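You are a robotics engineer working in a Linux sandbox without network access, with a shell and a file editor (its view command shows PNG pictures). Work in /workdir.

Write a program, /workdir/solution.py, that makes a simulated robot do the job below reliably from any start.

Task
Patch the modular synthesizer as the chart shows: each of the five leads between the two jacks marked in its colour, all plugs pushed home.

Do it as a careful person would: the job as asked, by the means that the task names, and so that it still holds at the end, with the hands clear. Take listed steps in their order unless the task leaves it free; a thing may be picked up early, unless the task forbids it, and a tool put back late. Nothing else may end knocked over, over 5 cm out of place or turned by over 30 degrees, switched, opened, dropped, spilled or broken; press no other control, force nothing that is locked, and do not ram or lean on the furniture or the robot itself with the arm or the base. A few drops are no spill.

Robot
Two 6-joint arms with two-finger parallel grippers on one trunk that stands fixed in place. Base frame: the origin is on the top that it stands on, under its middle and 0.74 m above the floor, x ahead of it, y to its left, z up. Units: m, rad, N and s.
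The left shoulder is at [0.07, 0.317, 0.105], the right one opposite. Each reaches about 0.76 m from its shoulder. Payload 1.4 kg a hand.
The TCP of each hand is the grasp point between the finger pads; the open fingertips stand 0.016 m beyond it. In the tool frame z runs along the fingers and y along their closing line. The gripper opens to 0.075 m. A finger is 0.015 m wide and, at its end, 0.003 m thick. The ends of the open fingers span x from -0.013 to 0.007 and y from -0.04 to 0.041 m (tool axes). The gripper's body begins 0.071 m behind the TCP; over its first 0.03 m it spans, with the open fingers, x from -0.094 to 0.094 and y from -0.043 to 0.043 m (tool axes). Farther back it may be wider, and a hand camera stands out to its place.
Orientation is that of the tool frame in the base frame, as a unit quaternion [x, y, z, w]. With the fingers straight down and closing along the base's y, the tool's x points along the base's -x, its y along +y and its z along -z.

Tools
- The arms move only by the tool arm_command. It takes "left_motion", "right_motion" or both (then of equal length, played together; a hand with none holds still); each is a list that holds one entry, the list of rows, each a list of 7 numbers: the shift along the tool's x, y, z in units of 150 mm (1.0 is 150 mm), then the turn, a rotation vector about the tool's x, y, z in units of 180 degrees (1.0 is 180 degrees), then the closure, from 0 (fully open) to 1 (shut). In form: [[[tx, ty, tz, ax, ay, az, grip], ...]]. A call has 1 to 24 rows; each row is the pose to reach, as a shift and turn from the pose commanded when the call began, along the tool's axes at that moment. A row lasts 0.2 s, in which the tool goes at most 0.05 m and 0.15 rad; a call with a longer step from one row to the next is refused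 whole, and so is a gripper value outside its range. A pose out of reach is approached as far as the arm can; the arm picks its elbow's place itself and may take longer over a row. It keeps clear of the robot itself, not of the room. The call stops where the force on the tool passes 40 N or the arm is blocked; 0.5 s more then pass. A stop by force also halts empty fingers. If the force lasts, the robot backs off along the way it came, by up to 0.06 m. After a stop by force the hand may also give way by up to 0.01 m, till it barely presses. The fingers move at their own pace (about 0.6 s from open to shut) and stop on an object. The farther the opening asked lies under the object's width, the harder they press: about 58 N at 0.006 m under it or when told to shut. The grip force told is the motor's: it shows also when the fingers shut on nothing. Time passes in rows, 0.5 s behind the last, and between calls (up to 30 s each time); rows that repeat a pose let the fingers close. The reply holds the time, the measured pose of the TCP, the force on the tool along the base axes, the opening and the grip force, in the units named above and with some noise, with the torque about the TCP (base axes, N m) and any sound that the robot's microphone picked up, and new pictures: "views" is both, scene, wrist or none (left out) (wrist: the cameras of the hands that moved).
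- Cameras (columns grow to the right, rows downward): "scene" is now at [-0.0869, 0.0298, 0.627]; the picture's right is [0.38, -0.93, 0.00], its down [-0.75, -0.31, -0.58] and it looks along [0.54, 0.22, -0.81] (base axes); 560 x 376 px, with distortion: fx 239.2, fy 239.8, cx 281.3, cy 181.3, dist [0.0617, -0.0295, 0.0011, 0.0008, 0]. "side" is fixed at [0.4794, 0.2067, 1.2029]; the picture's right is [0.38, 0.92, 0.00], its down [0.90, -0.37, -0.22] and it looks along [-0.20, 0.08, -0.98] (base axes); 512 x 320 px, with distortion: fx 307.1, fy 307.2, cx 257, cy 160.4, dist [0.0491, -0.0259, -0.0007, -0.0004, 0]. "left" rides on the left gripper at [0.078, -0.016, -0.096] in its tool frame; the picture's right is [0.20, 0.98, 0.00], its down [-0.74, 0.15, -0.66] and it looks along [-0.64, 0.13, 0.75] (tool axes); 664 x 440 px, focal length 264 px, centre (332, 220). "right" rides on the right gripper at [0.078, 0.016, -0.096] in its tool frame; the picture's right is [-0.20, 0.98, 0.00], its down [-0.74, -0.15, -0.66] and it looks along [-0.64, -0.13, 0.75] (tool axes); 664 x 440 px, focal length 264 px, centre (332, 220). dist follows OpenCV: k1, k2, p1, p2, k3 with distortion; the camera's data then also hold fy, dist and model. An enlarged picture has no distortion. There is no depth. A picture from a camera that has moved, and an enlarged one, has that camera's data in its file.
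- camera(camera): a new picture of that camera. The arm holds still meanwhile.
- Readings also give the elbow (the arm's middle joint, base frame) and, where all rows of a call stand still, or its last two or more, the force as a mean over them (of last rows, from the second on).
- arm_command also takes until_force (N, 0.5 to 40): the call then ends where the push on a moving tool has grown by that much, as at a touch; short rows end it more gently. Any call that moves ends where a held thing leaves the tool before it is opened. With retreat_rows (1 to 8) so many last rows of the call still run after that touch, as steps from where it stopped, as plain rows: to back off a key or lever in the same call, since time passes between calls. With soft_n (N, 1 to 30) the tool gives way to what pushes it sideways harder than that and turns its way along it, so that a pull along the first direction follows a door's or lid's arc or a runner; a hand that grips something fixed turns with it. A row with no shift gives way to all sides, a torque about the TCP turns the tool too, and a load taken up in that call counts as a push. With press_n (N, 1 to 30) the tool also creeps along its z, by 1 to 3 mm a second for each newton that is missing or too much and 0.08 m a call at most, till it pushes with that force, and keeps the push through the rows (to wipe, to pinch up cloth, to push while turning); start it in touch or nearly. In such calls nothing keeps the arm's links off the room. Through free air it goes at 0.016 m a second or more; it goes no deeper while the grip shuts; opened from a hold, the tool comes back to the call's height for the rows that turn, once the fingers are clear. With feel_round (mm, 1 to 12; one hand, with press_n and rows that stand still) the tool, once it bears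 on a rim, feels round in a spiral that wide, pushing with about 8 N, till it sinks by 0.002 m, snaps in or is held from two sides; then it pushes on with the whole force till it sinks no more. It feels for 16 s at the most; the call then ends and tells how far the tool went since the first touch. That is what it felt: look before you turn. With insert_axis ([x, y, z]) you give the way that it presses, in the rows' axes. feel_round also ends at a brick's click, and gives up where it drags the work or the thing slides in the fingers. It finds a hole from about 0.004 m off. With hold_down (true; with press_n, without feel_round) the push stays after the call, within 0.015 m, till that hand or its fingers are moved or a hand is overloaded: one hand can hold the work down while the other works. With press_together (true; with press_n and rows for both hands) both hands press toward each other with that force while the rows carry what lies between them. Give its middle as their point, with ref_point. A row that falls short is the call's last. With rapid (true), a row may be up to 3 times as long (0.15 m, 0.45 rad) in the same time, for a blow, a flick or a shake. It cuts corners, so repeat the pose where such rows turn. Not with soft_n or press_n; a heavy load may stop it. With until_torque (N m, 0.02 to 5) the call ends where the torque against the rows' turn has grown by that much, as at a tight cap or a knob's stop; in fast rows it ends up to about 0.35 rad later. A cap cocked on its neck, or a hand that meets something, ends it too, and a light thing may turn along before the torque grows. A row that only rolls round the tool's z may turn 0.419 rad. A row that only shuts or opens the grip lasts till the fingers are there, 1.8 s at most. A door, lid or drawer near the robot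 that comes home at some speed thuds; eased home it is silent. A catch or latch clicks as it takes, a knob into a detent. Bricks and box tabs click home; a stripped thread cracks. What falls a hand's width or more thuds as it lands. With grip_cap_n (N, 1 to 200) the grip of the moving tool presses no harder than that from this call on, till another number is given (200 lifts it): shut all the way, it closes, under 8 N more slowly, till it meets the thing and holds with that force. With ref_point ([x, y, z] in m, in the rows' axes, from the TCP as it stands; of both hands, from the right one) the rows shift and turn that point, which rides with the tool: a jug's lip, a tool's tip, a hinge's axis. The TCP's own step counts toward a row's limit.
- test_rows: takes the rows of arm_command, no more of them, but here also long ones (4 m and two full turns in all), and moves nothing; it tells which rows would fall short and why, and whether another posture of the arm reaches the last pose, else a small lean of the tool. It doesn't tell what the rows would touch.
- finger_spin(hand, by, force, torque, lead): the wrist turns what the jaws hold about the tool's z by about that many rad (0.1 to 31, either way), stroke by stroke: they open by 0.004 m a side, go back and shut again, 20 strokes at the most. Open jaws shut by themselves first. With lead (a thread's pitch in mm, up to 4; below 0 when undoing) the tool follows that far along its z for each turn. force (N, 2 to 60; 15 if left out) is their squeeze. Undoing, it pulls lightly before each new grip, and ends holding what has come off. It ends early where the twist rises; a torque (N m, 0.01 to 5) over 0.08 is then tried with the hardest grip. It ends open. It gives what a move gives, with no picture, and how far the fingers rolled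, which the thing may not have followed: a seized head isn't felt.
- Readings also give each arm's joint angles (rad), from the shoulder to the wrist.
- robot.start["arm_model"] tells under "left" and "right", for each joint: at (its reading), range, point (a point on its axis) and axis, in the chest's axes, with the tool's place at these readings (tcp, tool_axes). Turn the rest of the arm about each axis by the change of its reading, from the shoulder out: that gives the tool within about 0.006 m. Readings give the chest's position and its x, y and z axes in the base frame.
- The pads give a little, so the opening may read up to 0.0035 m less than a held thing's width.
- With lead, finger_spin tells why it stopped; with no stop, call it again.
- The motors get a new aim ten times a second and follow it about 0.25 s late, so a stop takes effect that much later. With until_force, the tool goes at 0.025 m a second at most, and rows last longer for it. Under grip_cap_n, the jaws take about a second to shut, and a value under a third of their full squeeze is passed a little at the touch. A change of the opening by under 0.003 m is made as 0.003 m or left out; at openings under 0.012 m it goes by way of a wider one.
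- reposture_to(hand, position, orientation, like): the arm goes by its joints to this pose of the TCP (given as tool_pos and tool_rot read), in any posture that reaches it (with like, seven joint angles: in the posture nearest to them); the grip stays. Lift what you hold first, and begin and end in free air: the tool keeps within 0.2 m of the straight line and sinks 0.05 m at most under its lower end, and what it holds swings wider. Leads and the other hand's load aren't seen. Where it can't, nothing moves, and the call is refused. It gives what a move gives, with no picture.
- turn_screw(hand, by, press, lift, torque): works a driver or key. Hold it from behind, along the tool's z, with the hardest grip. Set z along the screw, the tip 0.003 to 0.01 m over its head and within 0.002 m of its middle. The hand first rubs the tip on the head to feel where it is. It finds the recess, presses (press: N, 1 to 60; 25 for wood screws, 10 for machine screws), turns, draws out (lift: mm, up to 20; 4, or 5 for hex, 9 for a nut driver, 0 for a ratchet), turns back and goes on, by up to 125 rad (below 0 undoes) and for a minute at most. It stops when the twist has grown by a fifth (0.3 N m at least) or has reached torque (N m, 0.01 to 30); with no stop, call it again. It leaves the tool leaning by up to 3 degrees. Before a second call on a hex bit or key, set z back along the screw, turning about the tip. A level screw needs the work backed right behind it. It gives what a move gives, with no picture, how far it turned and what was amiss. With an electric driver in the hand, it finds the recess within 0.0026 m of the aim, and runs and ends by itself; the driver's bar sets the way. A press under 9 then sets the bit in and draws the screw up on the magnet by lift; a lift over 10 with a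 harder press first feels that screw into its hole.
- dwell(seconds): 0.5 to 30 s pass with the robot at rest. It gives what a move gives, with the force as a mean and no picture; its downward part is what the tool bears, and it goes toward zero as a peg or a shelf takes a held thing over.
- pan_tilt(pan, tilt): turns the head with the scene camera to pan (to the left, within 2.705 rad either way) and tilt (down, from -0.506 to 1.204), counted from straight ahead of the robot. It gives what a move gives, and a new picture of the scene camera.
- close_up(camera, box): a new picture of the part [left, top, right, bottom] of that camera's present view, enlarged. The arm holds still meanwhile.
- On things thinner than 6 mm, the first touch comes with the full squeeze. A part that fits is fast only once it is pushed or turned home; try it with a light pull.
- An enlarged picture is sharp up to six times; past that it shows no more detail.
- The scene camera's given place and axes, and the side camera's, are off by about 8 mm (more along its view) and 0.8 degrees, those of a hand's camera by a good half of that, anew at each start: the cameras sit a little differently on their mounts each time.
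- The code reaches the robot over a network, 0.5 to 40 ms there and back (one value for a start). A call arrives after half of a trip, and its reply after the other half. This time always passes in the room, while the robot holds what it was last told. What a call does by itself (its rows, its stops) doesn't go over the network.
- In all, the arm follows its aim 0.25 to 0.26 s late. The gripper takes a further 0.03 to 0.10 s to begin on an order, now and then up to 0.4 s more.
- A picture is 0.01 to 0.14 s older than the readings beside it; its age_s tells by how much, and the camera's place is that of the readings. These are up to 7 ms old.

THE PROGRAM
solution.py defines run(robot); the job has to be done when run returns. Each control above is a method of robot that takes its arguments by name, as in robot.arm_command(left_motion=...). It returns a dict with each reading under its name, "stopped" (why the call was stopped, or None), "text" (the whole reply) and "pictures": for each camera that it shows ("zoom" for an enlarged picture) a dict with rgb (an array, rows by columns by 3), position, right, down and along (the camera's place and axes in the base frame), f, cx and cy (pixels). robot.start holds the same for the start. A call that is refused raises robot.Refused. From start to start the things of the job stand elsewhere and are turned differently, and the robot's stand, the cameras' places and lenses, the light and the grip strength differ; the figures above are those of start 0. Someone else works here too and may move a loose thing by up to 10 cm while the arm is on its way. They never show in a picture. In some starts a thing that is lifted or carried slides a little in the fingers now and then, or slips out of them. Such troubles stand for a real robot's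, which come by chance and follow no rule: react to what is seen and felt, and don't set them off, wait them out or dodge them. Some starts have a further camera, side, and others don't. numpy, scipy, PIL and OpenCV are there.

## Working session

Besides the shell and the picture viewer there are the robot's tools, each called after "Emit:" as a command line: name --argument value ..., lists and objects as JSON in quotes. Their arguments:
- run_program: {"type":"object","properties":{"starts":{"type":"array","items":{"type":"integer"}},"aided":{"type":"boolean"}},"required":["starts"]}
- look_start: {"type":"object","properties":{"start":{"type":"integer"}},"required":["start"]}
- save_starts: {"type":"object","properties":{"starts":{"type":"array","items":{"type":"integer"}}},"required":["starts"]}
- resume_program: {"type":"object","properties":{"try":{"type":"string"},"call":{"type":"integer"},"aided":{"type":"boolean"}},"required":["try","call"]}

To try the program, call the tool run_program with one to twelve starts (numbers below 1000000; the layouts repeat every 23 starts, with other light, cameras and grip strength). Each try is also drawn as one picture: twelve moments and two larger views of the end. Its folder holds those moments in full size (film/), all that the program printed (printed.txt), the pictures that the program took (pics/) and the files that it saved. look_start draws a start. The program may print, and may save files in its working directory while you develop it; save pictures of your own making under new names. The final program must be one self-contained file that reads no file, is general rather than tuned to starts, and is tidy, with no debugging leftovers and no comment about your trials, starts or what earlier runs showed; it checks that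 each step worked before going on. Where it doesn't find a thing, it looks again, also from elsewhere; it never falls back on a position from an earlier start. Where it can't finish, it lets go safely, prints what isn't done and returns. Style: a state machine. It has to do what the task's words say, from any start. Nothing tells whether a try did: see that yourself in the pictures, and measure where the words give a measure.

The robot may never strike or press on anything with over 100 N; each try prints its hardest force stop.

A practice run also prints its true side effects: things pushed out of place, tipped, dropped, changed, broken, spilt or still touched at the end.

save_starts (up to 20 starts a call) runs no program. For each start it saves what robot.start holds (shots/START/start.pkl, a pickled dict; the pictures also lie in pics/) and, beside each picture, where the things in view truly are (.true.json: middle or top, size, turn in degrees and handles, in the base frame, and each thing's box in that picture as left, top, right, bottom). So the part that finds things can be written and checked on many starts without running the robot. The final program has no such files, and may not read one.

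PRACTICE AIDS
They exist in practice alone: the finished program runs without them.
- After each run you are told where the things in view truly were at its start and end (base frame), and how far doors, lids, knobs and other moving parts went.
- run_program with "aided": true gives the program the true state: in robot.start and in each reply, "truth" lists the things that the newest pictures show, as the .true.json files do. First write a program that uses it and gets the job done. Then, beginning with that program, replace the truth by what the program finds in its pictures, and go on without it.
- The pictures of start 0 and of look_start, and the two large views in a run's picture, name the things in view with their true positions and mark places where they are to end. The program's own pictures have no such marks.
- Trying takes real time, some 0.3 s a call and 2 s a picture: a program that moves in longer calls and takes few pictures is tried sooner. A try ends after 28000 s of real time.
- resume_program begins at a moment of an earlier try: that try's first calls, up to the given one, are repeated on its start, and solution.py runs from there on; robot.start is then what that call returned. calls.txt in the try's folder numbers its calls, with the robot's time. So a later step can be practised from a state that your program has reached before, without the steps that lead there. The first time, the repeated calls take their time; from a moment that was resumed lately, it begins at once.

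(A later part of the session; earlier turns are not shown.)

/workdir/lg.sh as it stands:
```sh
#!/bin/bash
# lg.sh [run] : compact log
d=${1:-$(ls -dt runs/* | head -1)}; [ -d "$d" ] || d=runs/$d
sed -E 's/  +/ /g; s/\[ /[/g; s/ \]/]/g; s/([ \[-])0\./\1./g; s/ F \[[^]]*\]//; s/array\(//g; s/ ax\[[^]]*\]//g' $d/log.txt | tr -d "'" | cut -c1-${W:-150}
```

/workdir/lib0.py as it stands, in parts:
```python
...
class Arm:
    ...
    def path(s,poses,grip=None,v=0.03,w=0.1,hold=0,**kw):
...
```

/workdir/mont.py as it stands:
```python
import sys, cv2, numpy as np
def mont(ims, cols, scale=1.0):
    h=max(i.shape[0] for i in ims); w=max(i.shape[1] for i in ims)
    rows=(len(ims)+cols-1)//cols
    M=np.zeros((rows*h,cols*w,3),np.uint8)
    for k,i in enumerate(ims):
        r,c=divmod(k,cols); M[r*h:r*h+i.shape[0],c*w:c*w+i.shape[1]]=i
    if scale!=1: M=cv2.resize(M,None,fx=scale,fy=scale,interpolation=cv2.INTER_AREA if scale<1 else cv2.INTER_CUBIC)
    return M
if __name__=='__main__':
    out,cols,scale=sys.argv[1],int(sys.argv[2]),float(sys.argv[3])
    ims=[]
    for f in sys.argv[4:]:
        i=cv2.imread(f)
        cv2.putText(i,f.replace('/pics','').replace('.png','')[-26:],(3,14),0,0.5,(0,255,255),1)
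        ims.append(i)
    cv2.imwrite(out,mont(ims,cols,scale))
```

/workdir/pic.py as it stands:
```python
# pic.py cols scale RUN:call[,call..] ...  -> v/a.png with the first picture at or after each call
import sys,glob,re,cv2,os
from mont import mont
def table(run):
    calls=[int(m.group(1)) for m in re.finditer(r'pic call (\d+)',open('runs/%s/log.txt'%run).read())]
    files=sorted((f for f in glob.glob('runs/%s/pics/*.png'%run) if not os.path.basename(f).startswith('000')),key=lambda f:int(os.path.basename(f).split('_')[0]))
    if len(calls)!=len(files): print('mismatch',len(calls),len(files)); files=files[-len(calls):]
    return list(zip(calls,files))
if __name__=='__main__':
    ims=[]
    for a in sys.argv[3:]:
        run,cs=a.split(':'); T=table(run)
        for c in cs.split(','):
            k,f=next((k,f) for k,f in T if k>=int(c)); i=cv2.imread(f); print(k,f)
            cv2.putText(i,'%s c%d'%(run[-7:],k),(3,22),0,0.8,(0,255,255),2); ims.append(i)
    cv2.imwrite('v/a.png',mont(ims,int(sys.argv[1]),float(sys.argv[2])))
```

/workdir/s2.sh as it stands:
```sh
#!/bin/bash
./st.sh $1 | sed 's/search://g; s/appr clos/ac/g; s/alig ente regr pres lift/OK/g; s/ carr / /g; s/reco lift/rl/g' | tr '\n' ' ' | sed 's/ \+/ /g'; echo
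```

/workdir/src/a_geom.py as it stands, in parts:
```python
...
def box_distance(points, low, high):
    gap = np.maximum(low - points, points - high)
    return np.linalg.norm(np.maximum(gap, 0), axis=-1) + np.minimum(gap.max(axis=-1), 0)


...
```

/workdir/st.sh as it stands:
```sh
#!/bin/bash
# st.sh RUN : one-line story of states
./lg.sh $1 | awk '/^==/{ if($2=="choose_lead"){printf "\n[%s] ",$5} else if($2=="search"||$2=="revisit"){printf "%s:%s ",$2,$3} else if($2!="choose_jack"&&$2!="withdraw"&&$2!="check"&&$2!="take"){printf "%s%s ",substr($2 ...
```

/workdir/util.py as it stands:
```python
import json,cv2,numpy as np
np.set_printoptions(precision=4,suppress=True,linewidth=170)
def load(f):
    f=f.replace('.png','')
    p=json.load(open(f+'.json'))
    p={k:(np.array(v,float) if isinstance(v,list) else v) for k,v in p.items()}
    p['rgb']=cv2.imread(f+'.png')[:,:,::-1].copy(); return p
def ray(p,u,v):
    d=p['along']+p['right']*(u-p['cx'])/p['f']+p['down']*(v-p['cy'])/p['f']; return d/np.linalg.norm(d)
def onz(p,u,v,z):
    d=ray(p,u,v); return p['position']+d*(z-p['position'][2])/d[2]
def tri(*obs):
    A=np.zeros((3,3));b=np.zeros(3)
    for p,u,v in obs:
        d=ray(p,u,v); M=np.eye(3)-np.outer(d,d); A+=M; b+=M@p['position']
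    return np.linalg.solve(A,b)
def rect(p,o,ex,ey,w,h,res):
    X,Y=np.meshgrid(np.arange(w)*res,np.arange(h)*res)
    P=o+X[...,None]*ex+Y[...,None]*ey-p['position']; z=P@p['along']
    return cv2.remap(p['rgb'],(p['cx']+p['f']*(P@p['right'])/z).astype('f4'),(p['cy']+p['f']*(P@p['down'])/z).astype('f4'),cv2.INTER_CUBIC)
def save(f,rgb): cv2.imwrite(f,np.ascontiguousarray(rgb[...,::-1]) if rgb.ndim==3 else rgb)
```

```bash
cd /workdir; for r in runs/061_*; do echo -n "${r#runs/}: "; grep -h "cords " $r/log.txt | tail -1 | cut -c1-260; done; ./lg.sh 061_start149 | tail -50
```

```text
061_start138:       cords y(1, 2) n34 r0.130 g(4, 0) n34 r0.163 y(2, 1) n34 r0.138 g(1, 1) n34 r0.162 b(3, 0) n28 r0.191 r(0, 2) n22 r0.177 p(2, 2) n34 r0.087 r(1, 0) n3 r0.206 p(3, 2) n34 r0.107 b(4, 1) n28 r0.175
061_start139:       cords y(1, 2) n34 r0.121 g(4, 0) n34 r0.100 y(2, 1) n34 r0.149 g(1, 1) n34 r0.100 b(3, 0) n29 r0.209 r(0, 2) n34 r0.158 p(2, 2) n34 r0.083 r(1, 0) n34 r0.204 p(3, 2) n34 r0.130 b(4, 1) n19 r0.205
061_start140:       cords y(1, 2) n34 r0.099 g(4, 0) n34 r0.178 y(2, 1) n34 r0.120 g(1, 1) n34 r0.159 b(3, 0) n27 r0.251 r(0, 2) n34 r0.115 p(2, 2) n34 r0.133 r(1, 0) n34 r0.185 p(3, 2) n32 r0.133 b(4, 1) n25 r0.266
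061_start141:       cords y(1, 2) n34 r0.119 g(4, 0) n34 r0.223 y(2, 1) n34 r0.170 g(1, 1) n34 r0.161 b(3, 0) n34 r0.215 r(0, 2) n34 r0.108 p(2, 2) n34 r0.152 r(1, 0) n34 r0.109 p(3, 2) n32 r0.196 b(4, 1) n34 r0.240
061_start142:       cords y(1, 2) n34 r0.093 g(4, 0) n34 r0.233 y(2, 1) n3 r0.167 g(1, 1) n34 r0.151 b(3, 0) n29 r0.240 r(0, 2) n34 r0.119 p(2, 2) n34 r0.093 r(1, 0) n34 r0.195 p(3, 2) n34 r0.173 b(4, 1) n25 r0.247
061_start143:       cords y(1, 2) n34 r0.120 g(4, 0) n34 r0.195 y(2, 1) n34 r0.146 g(1, 1) n33 r0.159 b(3, 0) n20 r0.201 r(0, 2) n34 r0.162 p(2, 2) n34 r0.085 r(1, 0) n34 r0.201 p(3, 2) n34 r0.109 b(4, 1) n18 r0.193
061_start144:       cords y(1, 2) n34 r0.068 g(4, 0) n34 r0.108 y(2, 1) n2 r0.147 g(1, 1) n34 r0.109 b(3, 0) n30 r0.211 r(0, 2) n34 r0.113 p(2, 2) n34 r0.104 r(1, 0) n34 r0.116 p(3, 2) n34 r0.137 b(4, 1) n22 r0.210
061_start145:       cords y(1, 2) n34 r0.100 g(4, 0) n34 r0.150 y(2, 1) n34 r0.122 g(1, 1) n34 r0.144 b(3, 0) n29 r0.242 r(0, 2) n34 r0.098 p(2, 2) n34 r0.069 r(1, 0) n32 r0.162 p(3, 2) n30 r0.068 b(4, 1) n34 r0.263
061_start146:       cords y(1, 2) n34 r0.140 g(4, 0) n34 r0.130 y(2, 1) n34 r0.160 g(1, 1) n34 r0.131 b(3, 0) n7 r0.216 r(0, 2) n30 r0.179 p(2, 2) n34 r0.084 r(1, 0) n25 r0.220 p(3, 2) n34 r0.108 b(4, 1) n19 r0.202
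061_start147:       cords y(1, 2) n34 r0.100 g(4, 0) n34 r0.161 y(2, 1) n34 r0.100 g(1, 1) n34 r0.154 b(3, 0) n34 r0.216 r(0, 2) n27 r0.141 p(2, 2) n34 r0.110 r(1, 0) n34 r0.198 p(3, 2) n34 r0.111 b(4, 1) n34 r0.216
061_start148:       cords y(1, 2) n34 r0.064 g(4, 0) n34 r0.137 y(2, 1) n33 r0.064 g(1, 1) n34 r0.138 b(3, 0) n34 r0.127 r(0, 2) n34 r0.102 p(2, 2) n34 r0.114 r(1, 0) n34 r0.104 p(3, 2) n34 r0.116 b(4, 1) n34 r0.127
061_start149:       cords y(1, 2) n34 r0.092 g(4, 0) n34 r0.223 y(2, 1) n34 r0.125 g(1, 1) n34 r0.145 b(3, 0) n34 r0.215 r(0, 2) n29 r0.129 p(2, 2) n34 r0.085 r(1, 0) n28 r0.182 p(3, 2) n34 r0.087 b(4, 1) n30 r0.218
 l T t1044.4 p [.219 .21 .234] z [.37 -.19 -.91] f158 err [.4 . .3] o .0125 .1
 l T t1045.1 p [.206 .195 .234] z [.36 -.22 -.91] f165 err [-.8 .5 .] o .0125 .0
 l T t1045.8 p [.196 .181 .236] z [.35 -.25 -.9] f172 err [.2 .3 .7] o .0125 .1
 l T t1046.6 p [.185 .166 .238] z [.34 -.27 -.9] f178 err [.3 -.1 .8] o .0125 .2
 l T t1047.3 p [.173 .153 .239] z [.32 -.29 -.9] f-175 err [-.3 -.2 .2] o .0125 .0
 l T t1048.0 p [.162 .142 .242] z [.31 -.32 -.9] f-170 err [.5 -. .6] o .0125 .1
 l T t1048.8 p [.15 .131 .244] z [.29 -.34 -.89] f-164 err [. .3 -.2] o .0125 .1
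 l T t1049.6 p [.139 .12 .247] z [.27 -.36 -.89] f-159 err [-.2 -.6 -.] o .0125 .0
 l T t1050.3 p [.128 .112 .25] z [.25 -.38 -.89] f-154 err [-. .1 -.1] o .0125 .0
 pic call 1107 camera left
 panel [.2119 .2561 .0678] [-3.1 -1.6 7.6] 5
 route 5 gap .046 top .25
 l T t1053.3 p [.213 .078 .25] z [.25 -.26 -.93] f-140 err [-2.1 -.3 -.2] o .0125 .1
 pic call 1109 camera left
 panel [.2145 .2568 .064] [-2.5 -2.1 7.5] 4
 route 5 gap .094 top .25
 l T t1055.8 p [.217 .137 .254] z [.34 -.24 -.91] f-130 err [-1.3 -.3 .5] o .0125 .0
 l T t1056.7 p [.215 .154 .253] z [.37 -.22 -.9] f-127 err [-1. -.5 .9] o .0125 .2
 l T t1057.5 p [.212 .172 .25] z [.4 -.21 -.89] f-124 err [-1.3 .2 .5] o .0125 .1
 pic call 1113 camera left
 panel [.2212 .2656 .0699] [-1.5 -2.9 7.9] 5
 route 5 gap .109 top .25
 l T t1059.6 p [.229 .172 .251] z [.39 -.18 -.9] f-121 err [-1.9 .3 -1.3] o .0125 .0
 l T t1060.3 p [.247 .172 .252] z [.38 -.16 -.91] f-119 err [-1.6 -1.2 -.6] o .0125 .1
 l T t1061.5 p [.303 .185 .249] z [.35 -.1 -.93] f-110 err [-2. -1.3 -1.] o .0125 .0
 pic call 1117 camera left
 panel [.2229 .2677 .0646] [-.6 -3.6 7.7] 5
 cords y(1, 2) n34 r0.092 g(4, 0) n34 r0.223 y(2, 1) n34 r0.125 g(1, 1) n34 r0.145 b(3, 0) n34 r0.215 r(0, 2) n29 r0.129 p(2, 2) n34 r0.085 r(1, 0) n2
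 haul None
 cpu 28
== finish red call 1117 t1062
 route 1 gap .203 top .22
 r T t1079.4 p [.272 -.356 .219] z [.33 -.09 -.94] f165 err [-.7 .2 -.8] o .0325 .1
 route 27 gap .060 top .25
 l T t1081.9 p [.348 .336 .233] z [.33 .08 -.94] f-103 err [-1.3 -1.5 -.9] o .0125 .0
 l T t1083.4 p [.329 .443 .221] z [.27 .18 -.95] f-100 err [-1.7 -1.5 -.3] o .0125 .1
 l T t1084.2 p [.32 .464 .218] z [.26 .2 -.95] f-99 err [-1.9 -1.5 -.2] o .0125 .1
 l T t1084.9 p [.31 .486 .215] z [.24 .21 -.95] f-99 err [-1.7 -.7 -.9] o .0125 .0
 l T t1085.6 p [.299 .505 .213] z [.23 .22 -.95] f-98 err [-.7 -1.6 -.2] o .0125 .1
 l T t1086.3 p [.286 .525 .211] z [.21 .24 -.95] f-97 err [-.1 -.6 .5] o .0125 .1
 l T t1087.1 p [.272 .544 .209] z [.19 .25 -.95] f-97 err [.7 -.2 1.] o .0125 .2
 l T t1087.8 p [.255 .562 .205] z [.17 .26 -.95] f-96 err [-.1 -.8 -.] o .0125 .1
 l T t1088.5 p [.236 .579 .202] z [.15 .27 -.95] f-96 err [-1.1 -.4 .3] o .0125 .1
 l T t1089.3 p [.218 .594 .199] z [.13 .27 -.95] f-96 err [-.4 -1. .1] o .0125 .0
 l T t1090.0 p [.197 .608 .196] z [.11 .28 -.95] f-95 err [-.1 -1.7 .1] o .0125 .0
 l T t1090.7 p [.175 .621 .193] z [.09 .29 -.95] f-94 err [-.3 -1.3 .4] o .0125 .1
 l T t1092.1 p [.079 .658 .182] z [.02 .3 -.96] f-93 err [1. -2. 2.1] o .0125 .1
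 route 14 gap .169 top .24
 l T t1094.4 p [-.08 .591 .217] z [-.16 .33 -.93] f-64 err [.6 1.5 -.4] o .0125 .1
 l T t1096.2 p [-.154 .499 .24] z [-.31 .29 -.9] f-42 err [-.3 2.8 .2] o .0125 .0
```

View /workdir/runs/061_start149/film.png

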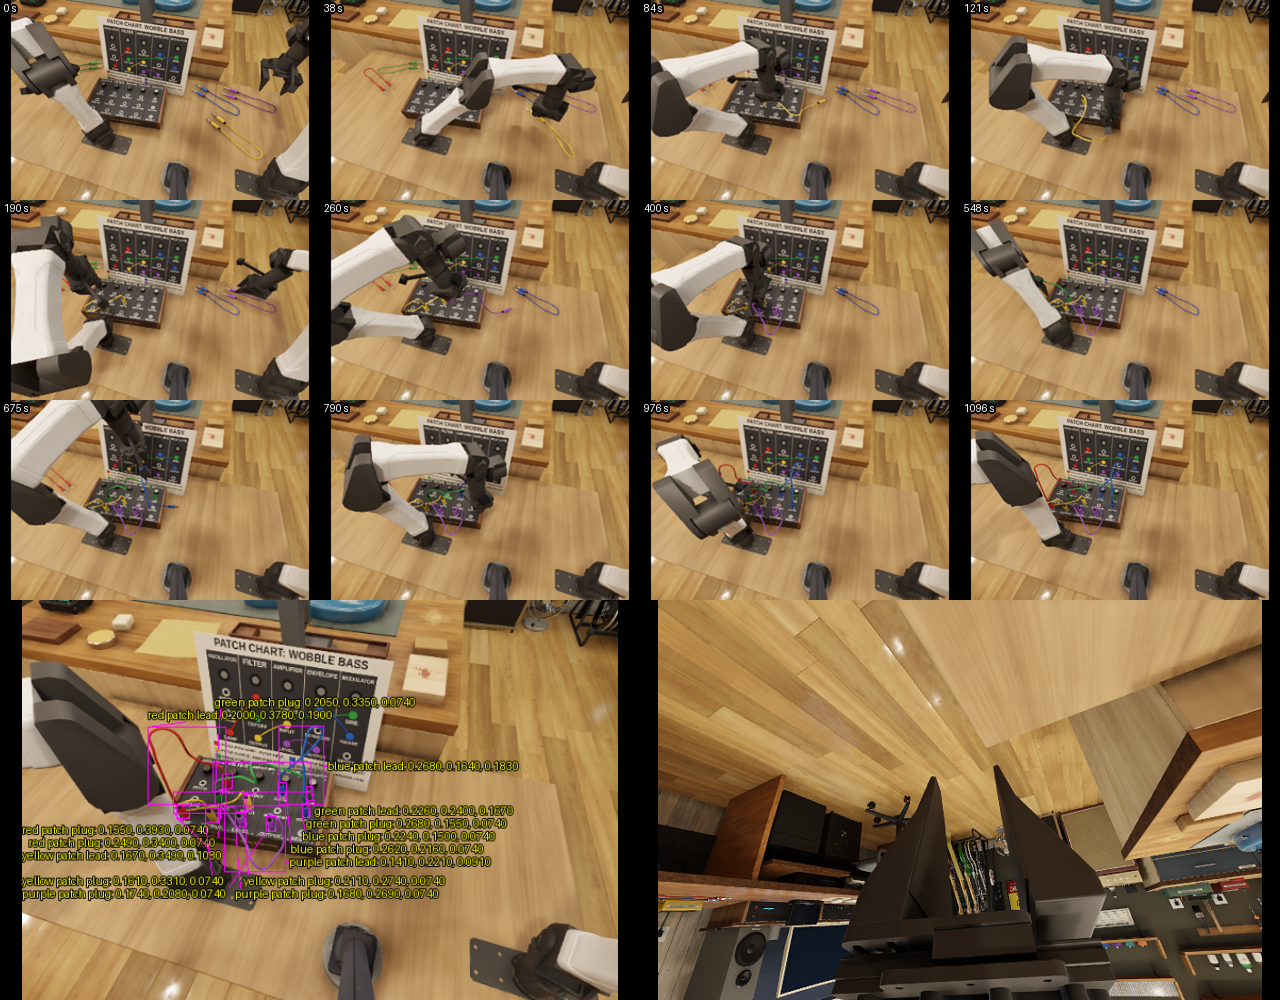

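```bash
cd /workdir && cat > t91.py <<'E'
from dev import *
for d in sorted(glob.glob('runs/061_*')+glob.glob('runs/054_*')+glob.glob('runs/048_*')):
    fs=sorted(glob.glob(d+'/cords_*.pkl'),key=lambda f:int(f.split('_')[-1][:-4]))
    if not fs: continue
    c=pickle.load(open(fs[-1],'rb')); txt=''
    for k,v in c.items():
        m=(v[:,0]<0.125)
        if m.any():
            p=v[m][np.argmin(v[m][:,2])]
            if p[2]<0.07: txt+=' %s low %s'%(k,p.round(3))
    print(d[5:],txt)
c=pickle.load(open(sorted(glob.glob('runs/061_start149/cords_*.pkl'))[-1],'rb'))
print(c[(2,2)][::2].round(3)); print(c[(3,2)][::2].round(3))
E
python3 t91.py; ls runs/061_start149/film; python3 - <<'E'
import cv2,glob,sys
sys.path.insert(0,'/workdir')
from pic import table
from mont import mont
T=table('061_start149'); fs=[f for c,f in T if c>=1040]
print([(c,f[-14:]) for c,f in T if c>=1040])
ims=[cv2.resize(cv2.imread(f),(664,440)) for f in fs[-10:]]
f=cv2.imread(sorted(glob.glob('/workdir/runs/061_start149/film/*'))[-1]); print(f.shape)
cv2.imwrite('/workdir/v/a.png',mont(ims,4,0.72))
E
```

```text
048_start100 
048_start102 
048_start105 
048_start106 
048_start109 
048_start111 
048_start94  (1, 2) low [0.125 0.24  0.061]
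048_start95 
048_start96  (1, 2) low [0.123 0.256 0.029]
048_start97 
048_start98 
048_start99  (3, 0) low [0.124 0.058 0.067]
054_start115  (0, 2) low [0.122 0.377 0.065] (1, 0) low [0.123 0.377 0.065]
054_start116  (2, 1) low [0.104 0.285 0.064]
054_start122 
054_start124  (2, 1) low [0.11  0.281 0.061]
054_start126 
054_start127 
054_start130 
054_start131 
054_start133 
054_start135 
054_start136  (3, 0) low [0.125 0.203 0.07 ]
054_start137 
061_start138 
061_start139 
061_start140 
061_start141 
061_start142 
061_start143 
061_start144 
061_start145  (2, 2) low [0.114 0.246 0.057] (3, 2) low [0.109 0.246 0.056]
061_start146 
061_start147 
061_start148  (1, 2) low [0.121 0.277 0.06 ] (2, 1) low [0.119 0.273 0.061]
061_start149  (2, 2) low [0.098 0.191 0.046] (3, 2) low [0.101 0.189 0.047]
[[0.164 0.267 0.111]
 [0.164 0.268 0.123]
 [0.162 0.276 0.131]
 [0.158 0.286 0.129]
 [0.154 0.288 0.119]
 [0.151 0.28  0.111]
 [0.146 0.272 0.104]
 [0.14  0.263 0.098]
 [0.133 0.255 0.094]
 [0.126 0.246 0.089]
 [0.118 0.237 0.086]
 [0.109 0.23  0.083]
 [0.1   0.222 0.081]
 [0.093 0.215 0.076]
 [0.088 0.208 0.067]
 [0.088 0.2   0.058]
 [0.093 0.194 0.05 ]]
[[0.168 0.209 0.111]
 [0.171 0.204 0.121]
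 [0.169 0.192 0.122]
 [0.168 0.184 0.113]
 [0.164 0.18  0.103]
 [0.162 0.178 0.091]
 [0.157 0.175 0.081]
 [0.151 0.173 0.07 ]
 [0.142 0.175 0.063]
 [0.133 0.177 0.056]
 [0.123 0.181 0.051]
 [0.112 0.186 0.049]
 [0.101 0.189 0.047]
 [0.091 0.195 0.051]
 [0.087 0.202 0.06 ]
 [0.088 0.21  0.069]
 [0.094 0.218 0.076]]
00_0s.png
01_38s.png
02_84s.png
03_121s.png
04_190s.png
05_260s.png
06_400s.png
07_548s.png
08_675s.png
09_790s.png
10_976s.png
11_1096s.png
[(1047, '/1106_left.png'), (1053, '/1112_zoom.png'), (1069, '/1128_zoom.png'), (1073, '/1132_left.png'), (1077, '/1136_left.png'), (1083, '/1143_left.png'), (1089, '/1149_left.png'), (1107, '/1167_left.png'), (1109, '/1169_left.png'), (1113, '/1173_left.png'), (1117, '/1177_left.png')]
(400, 640, 3)
```

View /workdir/v/a.png

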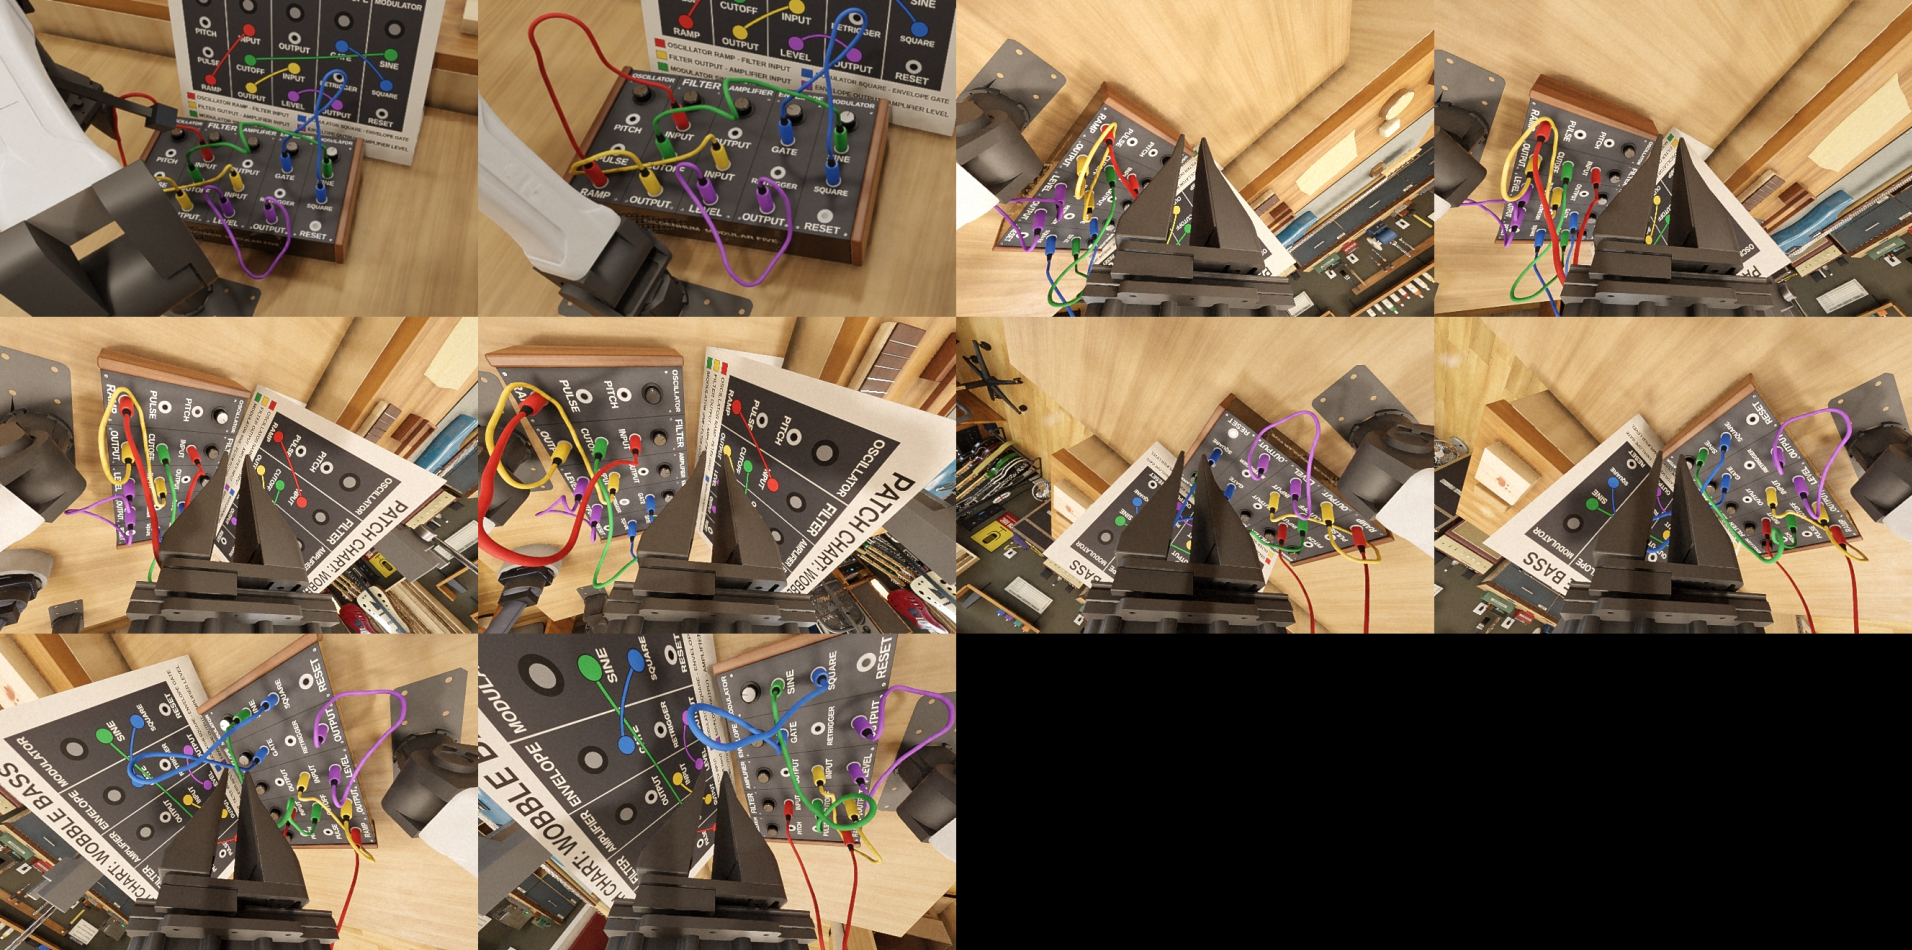

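```bash
cd /workdir && ls runs/061_start149 | grep -v "^state_" | head; for r in runs/061_*; do echo -n "$(stat -c %y $r/log.txt | cut -c12-16) "; done; echo; nproc; cat > t92.py <<'E'
from dev import *
rows=[]
for d in sorted(sum((glob.glob('runs/%s_*'%n) for n in ('048','054','055','058','060','061')),[])):
    fs=sorted(glob.glob(d+'/cords_*.pkl'),key=lambda f:int(f.split('_')[-1][:-4]))
    if not fs: continue
    c=pickle.load(open(fs[-1],'rb')); P=np.concatenate(list(c.values()))
    b=box_distance(P,np.array([0.025,0.2,0]),np.array([0.095,0.4,0.07])); i=b.argmin()
    r=np.hypot(P[:,0]-0.06,P[:,1]-0.3)+(P[:,2]>0.16)
    rows.append((b[i],'%s box %.3f at %s  r %.3f'%(d[5:],b[i],P[i].round(3),r.min())))
for r in sorted(rows)[:26]: print(r[1])
E
python3 t92.py; grep -l "still touched" -r runs/0[456]*/*.txt runs/0[456]*/*.json 2>/dev/null | head -20
```

```text
calls.txt
cords_1117.pkl
film
film.png
log.txt
pics
printed.txt
solution.py
04:52 04:05 04:06 03:58 04:08 05:02 04:34 04:23 04:02 04:11 05:07 04:12 
2
061_start149 box -0.005 at [0.088 0.206 0.065]  r 0.085
061_start145 box -0.002 at [0.093 0.239 0.065]  r 0.068
054_start124 box 0.006 at [0.101 0.266 0.065]  r 0.052
054_start116 box 0.009 at [0.104 0.285 0.064]  r 0.047
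058_start137 box 0.010 at [0.099 0.249 0.079]  r 0.054
058_start95 box 0.013 at [0.092 0.199 0.083]  r 0.094
061_start148 box 0.013 at [0.108 0.255 0.071]  r 0.064
054_start115 box 0.015 at [0.109 0.384 0.074]  r 0.072
048_start94 box 0.020 at [0.113 0.231 0.079]  r 0.081
058_start130 box 0.024 at [0.116 0.374 0.082]  r 0.081
060_start135 box 0.025 at [0.119 0.191 0.064]  r 0.086
048_start96 box 0.026 at [0.121 0.285 0.052]  r 0.063
048_start109 box 0.027 at [0.116 0.38  0.087]  r 0.088
054_start136 box 0.027 at [0.121 0.196 0.078]  r 0.077
061_start144 box 0.028 at [0.118 0.248 0.086]  r 0.069
048_start97 box 0.031 at [0.125 0.214 0.078]  r 0.081
060_start126 box 0.035 at [0.126 0.398 0.087]  r 0.091
054_start130 box 0.038 at [0.132 0.259 0.079]  r 0.083
061_start142 box 0.038 at [0.133 0.232 0.071]  r 0.093
048_start111 box 0.039 at [0.13  0.224 0.088]  r 0.092
048_start98 box 0.043 at [0.135 0.312 0.088]  r 0.075
060_start124 box 0.043 at [0.136 0.409 0.082]  r 0.106
055_start96 box 0.046 at [0.122 0.184 0.103]  r 0.093
055_start94 box 0.047 at [0.138 0.225 0.089]  r 0.097
048_start106 box 0.049 at [0.142 0.275 0.083]  r 0.082
055_start109 box 0.049 at [0.124 0.393 0.11 ]  r 0.111
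```

```bash
cd /workdir && for r in 138 143 148; do ./s2.sh 061_start$r | cut -c1-2200; grep -h HITCH runs/061_start$r/log.txt | sort | uniq -c; done; grep -h HITCH runs/061_*/log.txt | cut -c1-60 | sort | uniq -c | sort -rn
```

```text
surv [4] yellow ac turn24 turn49 take57 OK [84] yellow ac turn99 turn120 take129 OK [159] purple ac lay_171 appr ac turn210 turn231 turn243 turn255 take271 alig ente feel regr pres lift [312] purple ac turn331 turn347 turn364 turn411 turn431 turn450 <<too many tries to turn the p>> reco lay_453 lift [500] insp [534] purple appr ac ac ac lay_582 ac turn604 turn627 take688 OK [722] green ac turn745 turn776 take792 OK [822] green ac turn856 turn891 <<SNAG>> reco lay_922 lift [946] insp [957] green ac turn987 turn1020 <<SNAG>> reco <<SNAG>> rl [1058] insp [1083] green fetc haul lift <<SNAG>> shed lift [1246] insp [1262] green fetc haul lift [1349] green appr green fetc haul lift [1523] green appr appr ac lay_1590 appr ac turn1632 turn1657 take1675 OK [1706] blue ac turn1724 turn1769 take1789 OK [1823] blue ac ac turn1864 turn1888 <<SNAG>> reco lay_1897 lift [1918] insp [1928] blue ac turn1977 turn2010 take2030 OK [2065] red ac turn2106 turn2146 take2165 OK [2197] red ac turn2220 turn2253 take2281 OK [2311] insp [2326] revisit:red regr pres lift [2363] insp [2386] tidy fini 
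      5 HITCH SNAG
      1 HITCH too many tries to turn the plug
surv [4] yellow ac lay_16 ac turn43 turn63 take70 OK [98] yellow ac turn114 turn139 take153 OK [189] purple ac lay_201 ac turn227 turn249 take264 OK [298] purple ac turn313 turn334 take373 alig ente feel back take392 OK [427] green ac turn454 turn481 take496 alig ente feel regr pres free lift [561] revisit:green regr pres lift [599] green ac turn627 turn660 <<SNAG>> reco lay_689 lift [714] insp [724] green ac ac <<the plug has slipped>> reco lay_764 lift [778] insp [781] green ac turn808 <<the plug has slipped>> reco lay_827 lift [838] insp [846] green ac lay_866 appr ac turn927 turn971 lay_971 appr ac turn1036 turn1061 take1080 OK [1109] blue ac turn1126 turn1167 take1185 OK [1215] blue ac turn1237 turn1260 take1278 OK [1308] red <<SNAG>> shed lift [1325] insp [1359] red ac turn1374 turn1400 take1412 alig ente regr pres regr pres regr pres regr pres free lift [1523] revisit:red regr pres regr pres regr pres regr pres regr pres regr <<too many tries to press the >> rl [1621] insp [1637] revisit:red regr pres regr pres regr pres regr pres regr pres lift [1724] red ac turn1760 <<SNAG>> reco lay_1784 lift [1806] insp [1810] red ac turn1835 <<SNAG>> reco lay_1848 lift [1871] insp [1875] red ac turn1898 <<SNAG>> reco lay_1917 lift [1942] insp [1947] red ac turn1974 <<the plug has slipped>> rl [2003] insp [2007] red ac turn2042 <<the plug has slipped>> rl [2083] insp [2089] red ac turn2110 turn2138 take2166 OK [2198] insp [2208] tidy fini 
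      5 HITCH SNAG
      4 HITCH the plug has slipped
      1 HITCH too many tries to press the plug home
surv [4] yellow ac turn24 turn45 take51 OK [82] yellow ac ac turn103 turn130 take139 alig ente regr pres regr pres regr pres lift [197] purple ac turn216 <<the plug has slipped>> rl [244] insp [277] purple ac turn321 turn352 take366 OK [397] purple ac turn416 turn443 take473 OK [509] green ac turn530 turn562 take573 OK [607] green ac ac lay_648 ac turn669 turn698 take715 OK [745] blue appr ac lay_780 ac turn820 turn862 take883 OK [916] blue ac turn941 turn976 take995 OK [1025] red ac turn1045 turn1077 take1091 OK [1126] red ac turn1149 turn1186 take1201 OK [1235] insp [1248] tidy haul lift [1314] insp [1322] tidy haul lift [1394] insp [1415] tidy haul lift [1483] insp [1492] tidy haul lift [1568] insp [1577] tidy haul lift [1658] insp [1674] tidy haul lift [1757] insp [1767] tidy haul lift [1860] insp [1874] fini 
      1 HITCH the plug has slipped
     13 HITCH SNAG
     12 HITCH the plug has slipped
      2 HITCH too many tries to press the plug home
      2 HITCH row 1 : the held thing left the tool; the commanded po
      1 HITCH too many tries to turn the plug
      1 HITCH row 1 (right hand): the held thing left the tool; the 
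      1 HITCH no plug seen in the hand
      1 HITCH no plug found that can be taken
```

```bash
cd /workdir && grep -n "colour_beyond" -A22 src/c_plug.py | head -70 && grep -n "def tidy" -A70 src/h_job.py && grep -n "FOOT_" src/*.py && cat t92.py && cat build.sh
```

```text
173:def colour_beyond(view, plug):
174-    """How much the colour goes on past the barrel's two ends (0 to 2), as it does along a cord near the camera."""
175-    frame = plug.frame(view.pose.p)
176-    _, spots, normals, _ = silhouette(view, frame, BARREL, 100)
177-    outside = view.sample(colour_maps(view)[plug.colour],
178-                          (spots + normals * 0.003 * view.f / frame_depth(view, frame))[None])[0]
179-    forwards = normals @ unit(view.project(plug.tip) - view.project(plug.middle))
180-    return outside[forwards > 0.7].mean() + outside[forwards < -0.7].mean()
181-
182-
183-def resting_height(axis):
184-    """How high the middle of a plug is over what it rests on."""
185-    return max(-BARREL_MIDDLE * axis[2] + 0.001, BARREL_RADIUS * np.hypot(*axis[:2]) + 0.015 * abs(axis[2]))
186-
187-
188-def off_surface(plug, height):
189-    """By how many standard deviations a plug fails to rest on a level surface; it may hang by its cord."""
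190-    gap = (plug.middle[2] - resting_height(plug.axis) - height) / 0.003
191-    return 1.5 * np.sqrt(np.log1p(gap ** 2)) if gap > 0 else gap
192-
193-
194-def tracked_plug(view, known, height):
195-    """The plug that lies or hangs about as it did when it was seen from elsewhere."""
--
202:    plug.score -= 0.25 * colour_beyond(view, plug)
203-    return plug
204-
205-
206-def resting_plug(view, colour, place, along, height):
207-    """The plug, lying or propped on its tip, that best explains a bar seen at `place` on a level surface."""
208-    def prior(plug):
209-        return [off_surface(plug, height), plug.axis[2] / 0.3]
210-
211-    def merit(plug):
212-        return plug.score + 0.2 * np.clip(tip_evidence(view, plug), -1, 0.7) - 0.1 * abs(plug.axis[2])
213-
214-    sight = unit(place - view.pose.p)
215-    across = unit(sight - sight @ along * along)
216-    guesses = []
217-    for share in np.sin(np.radians([0, 22, 45, 70])) / -across[2]:
218-        for sign in (1, -1) if share < 1 else ():
219-            axis = share * across + sign * np.sqrt(1 - share ** 2) * along
220-            middle = place + sight * (height + resting_height(axis) - place[2]) / sight[2]
221-            guesses.append(fit_plug(view, Plug(colour, middle, axis), prior, reaches=(0.005, 0.0025)))
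222-    return max((fit_plug(view, plug, prior, reaches=(0.002, 0.001)) for plug in sorted(guesses, key=merit)[-3:]), key=merit)
223-
224-
--
251:        plugs[-1].score -= 0.25 * colour_beyond(view, plugs[-1])
252-    return plugs
253-
254-
255-def litter_round(view, plug, colours):
256-    """Places round a plug, at its height, where the picture shows other parts of leads of these colours."""
257-    places = plug.middle + grid(*[np.arange(-0.07, 0.07, 0.002)] * 2).reshape(-1, 3)
258-    pixels, scale = view.project(places), view.f / view.pose.into(plug.middle)[2]
259-    own = np.any([rod_distance(pixels, *view.project([plug.point(a), plug.point(b)])) < radius * scale
260-                  for a, b, radius in ((0.0, 0.102, 0.005), (0.034, 0.062, 0.0095))], axis=0)
261-    member = view.sample(sum(colour_maps(view)[colour] for colour in colours), pixels[None])[0]
262-    return places[(member > 0.6) & view.inside(pixels) & ~own]
263-
264-
265-def standing_plug(view, colour, panel, jack):
266-    """The plug that stands in a jack; its `rise` tells by how much it is short of home."""
267-    def prior(plug):
268-        return np.r_[(panel.into(plug.middle) - jack_place(jack))[:2] / 0.0003, (plug.axis @ panel.R)[:2] / 0.02]
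269-
270-    middles = [panel.out(jack_place(jack) + UP * (BARREL_MIDDLE - depth)) for depth in (SHAFT_LENGTH, 0.021, 0.012)]
271-    plug = max((fit_plug(view, Plug(colour, middle, -panel.R[:, 2]), prior, reaches=(0.004, 0.002, 0.0015))
272-                for middle in middles), key=lambda fit: fit.score)
773:    def tidy(self):
774-        """See whether the loop of a cord hangs against the left arm's foot; if so, choose how to lay it over backwards."""
775-        room, kin, aims = self.room, self.left.kin, {}
776-        self.hauls["tidy"] += 1
777-        cords = self.trace_cords(0.0)
778-        near = {room.seated[jack] for jack, cord in cords.items() for point in cord
779-                if point[2] < FOOT_HEIGHT and kin.radius(point) < FOOT_ROOM}
780-        for jack in (jack for jack in cords if room.seated[jack] in near):
781-            first, second = (room.jack_point(end) for end in self.marked[room.seated[jack]])
782-            across = unit(np.cross(second - first, UP))
783-            away = 0.12 * across * np.sign(across @ (first - kin.base)) + 0.15 * UP
784-            aims[jack] = partial(laying_goals, room.jack_point(jack) + away)
785-        return self.haul if self.choose_haul(cords, aims) else self.finish
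786-
787-    def finish(self):
788-        """Park the arms; the left one turned back, which takes its shoulder farthest from the cords."""
789-        self.go_to_rest()
790-        self.travel(self.left, post(self.left, 2.4, 0.29, 0.24, 25))
791-        return None
792-
793-    def after(self, trouble):
794-        """The state that follows a hitch."""
795-        self.setbacks, self.in_doubt = self.setbacks + 1, bool(self.marked)
796-        if self.setbacks > MOST_SETBACKS and self.held is None:
797-            return None
798-        if isinstance(trouble, Snag) and self.held is None:
799-            self.arm = trouble.args[0]
800-            if self.room.seated and self.arm is self.left:
801-                return self.shed
802-        if isinstance(trouble, Snag) and self.spot is not None:
803-            self.shunned_spots += [self.spot, self.spot]
804-        self.hitches[self.colour] += 1
805-        return self.recover
806-
807-    def report(self):
808-        if not self.marked:
809-            print("Not done: the synthesizer or its chart was not found, so no lead is patched.")
810-        for colour, jacks in self.marked.items():
811-            missing = sum(jack not in self.home for jack in jacks)
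812-            if missing:
813-                print(f"Not done: {missing} of the {colour} lead's two plugs not home.")
814-
815-
816-def run(robot):
817-    job = Job(robot)
818-    state, steps = job.survey, 0
819-    while state is not None:
820-        steps += 1
821-        if steps == MOST_STEPS:
822-            job.hitches.update(dict.fromkeys(ORDER, MOST_HITCHES))
823-        try:
824-            state = state()
825-        except (Hitch, robot.Refused, ValueError, cv2.error) as trouble:
826-            state = job.after(trouble)
827-    job.report()
src/h_job.py:9:FOOT_ROOM, FOOT_HEIGHT = 0.066, 0.16
src/h_job.py:779:                if point[2] < FOOT_HEIGHT and kin.radius(point) < FOOT_ROOM}
from dev import *
rows=[]
for d in sorted(sum((glob.glob('runs/%s_*'%n) for n in ('048','054','055','058','060','061')),[])):
    fs=sorted(glob.glob(d+'/cords_*.pkl'),key=lambda f:int(f.split('_')[-1][:-4]))
    if not fs: continue
    c=pickle.load(open(fs[-1],'rb')); P=np.concatenate(list(c.values()))
    b=box_distance(P,np.array([0.025,0.2,0]),np.array([0.095,0.4,0.07])); i=b.argmin()
    r=np.hypot(P[:,0]-0.06,P[:,1]-0.3)+(P[:,2]>0.16)
    rows.append((b[i],'%s box %.3f at %s  r %.3f'%(d[5:],b[i],P[i].round(3),r.min())))
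for r in sorted(rows)[:26]: print(r[1])
#!/bin/bash
# build.sh [exp]  -> solution.py
cd /workdir
if [ -n "$1" ]; then cat src/*.py dbg.py exp/$1.py > solution.py; else cat src/*.py > solution.py; fi
python3 -m py_compile solution.py
```

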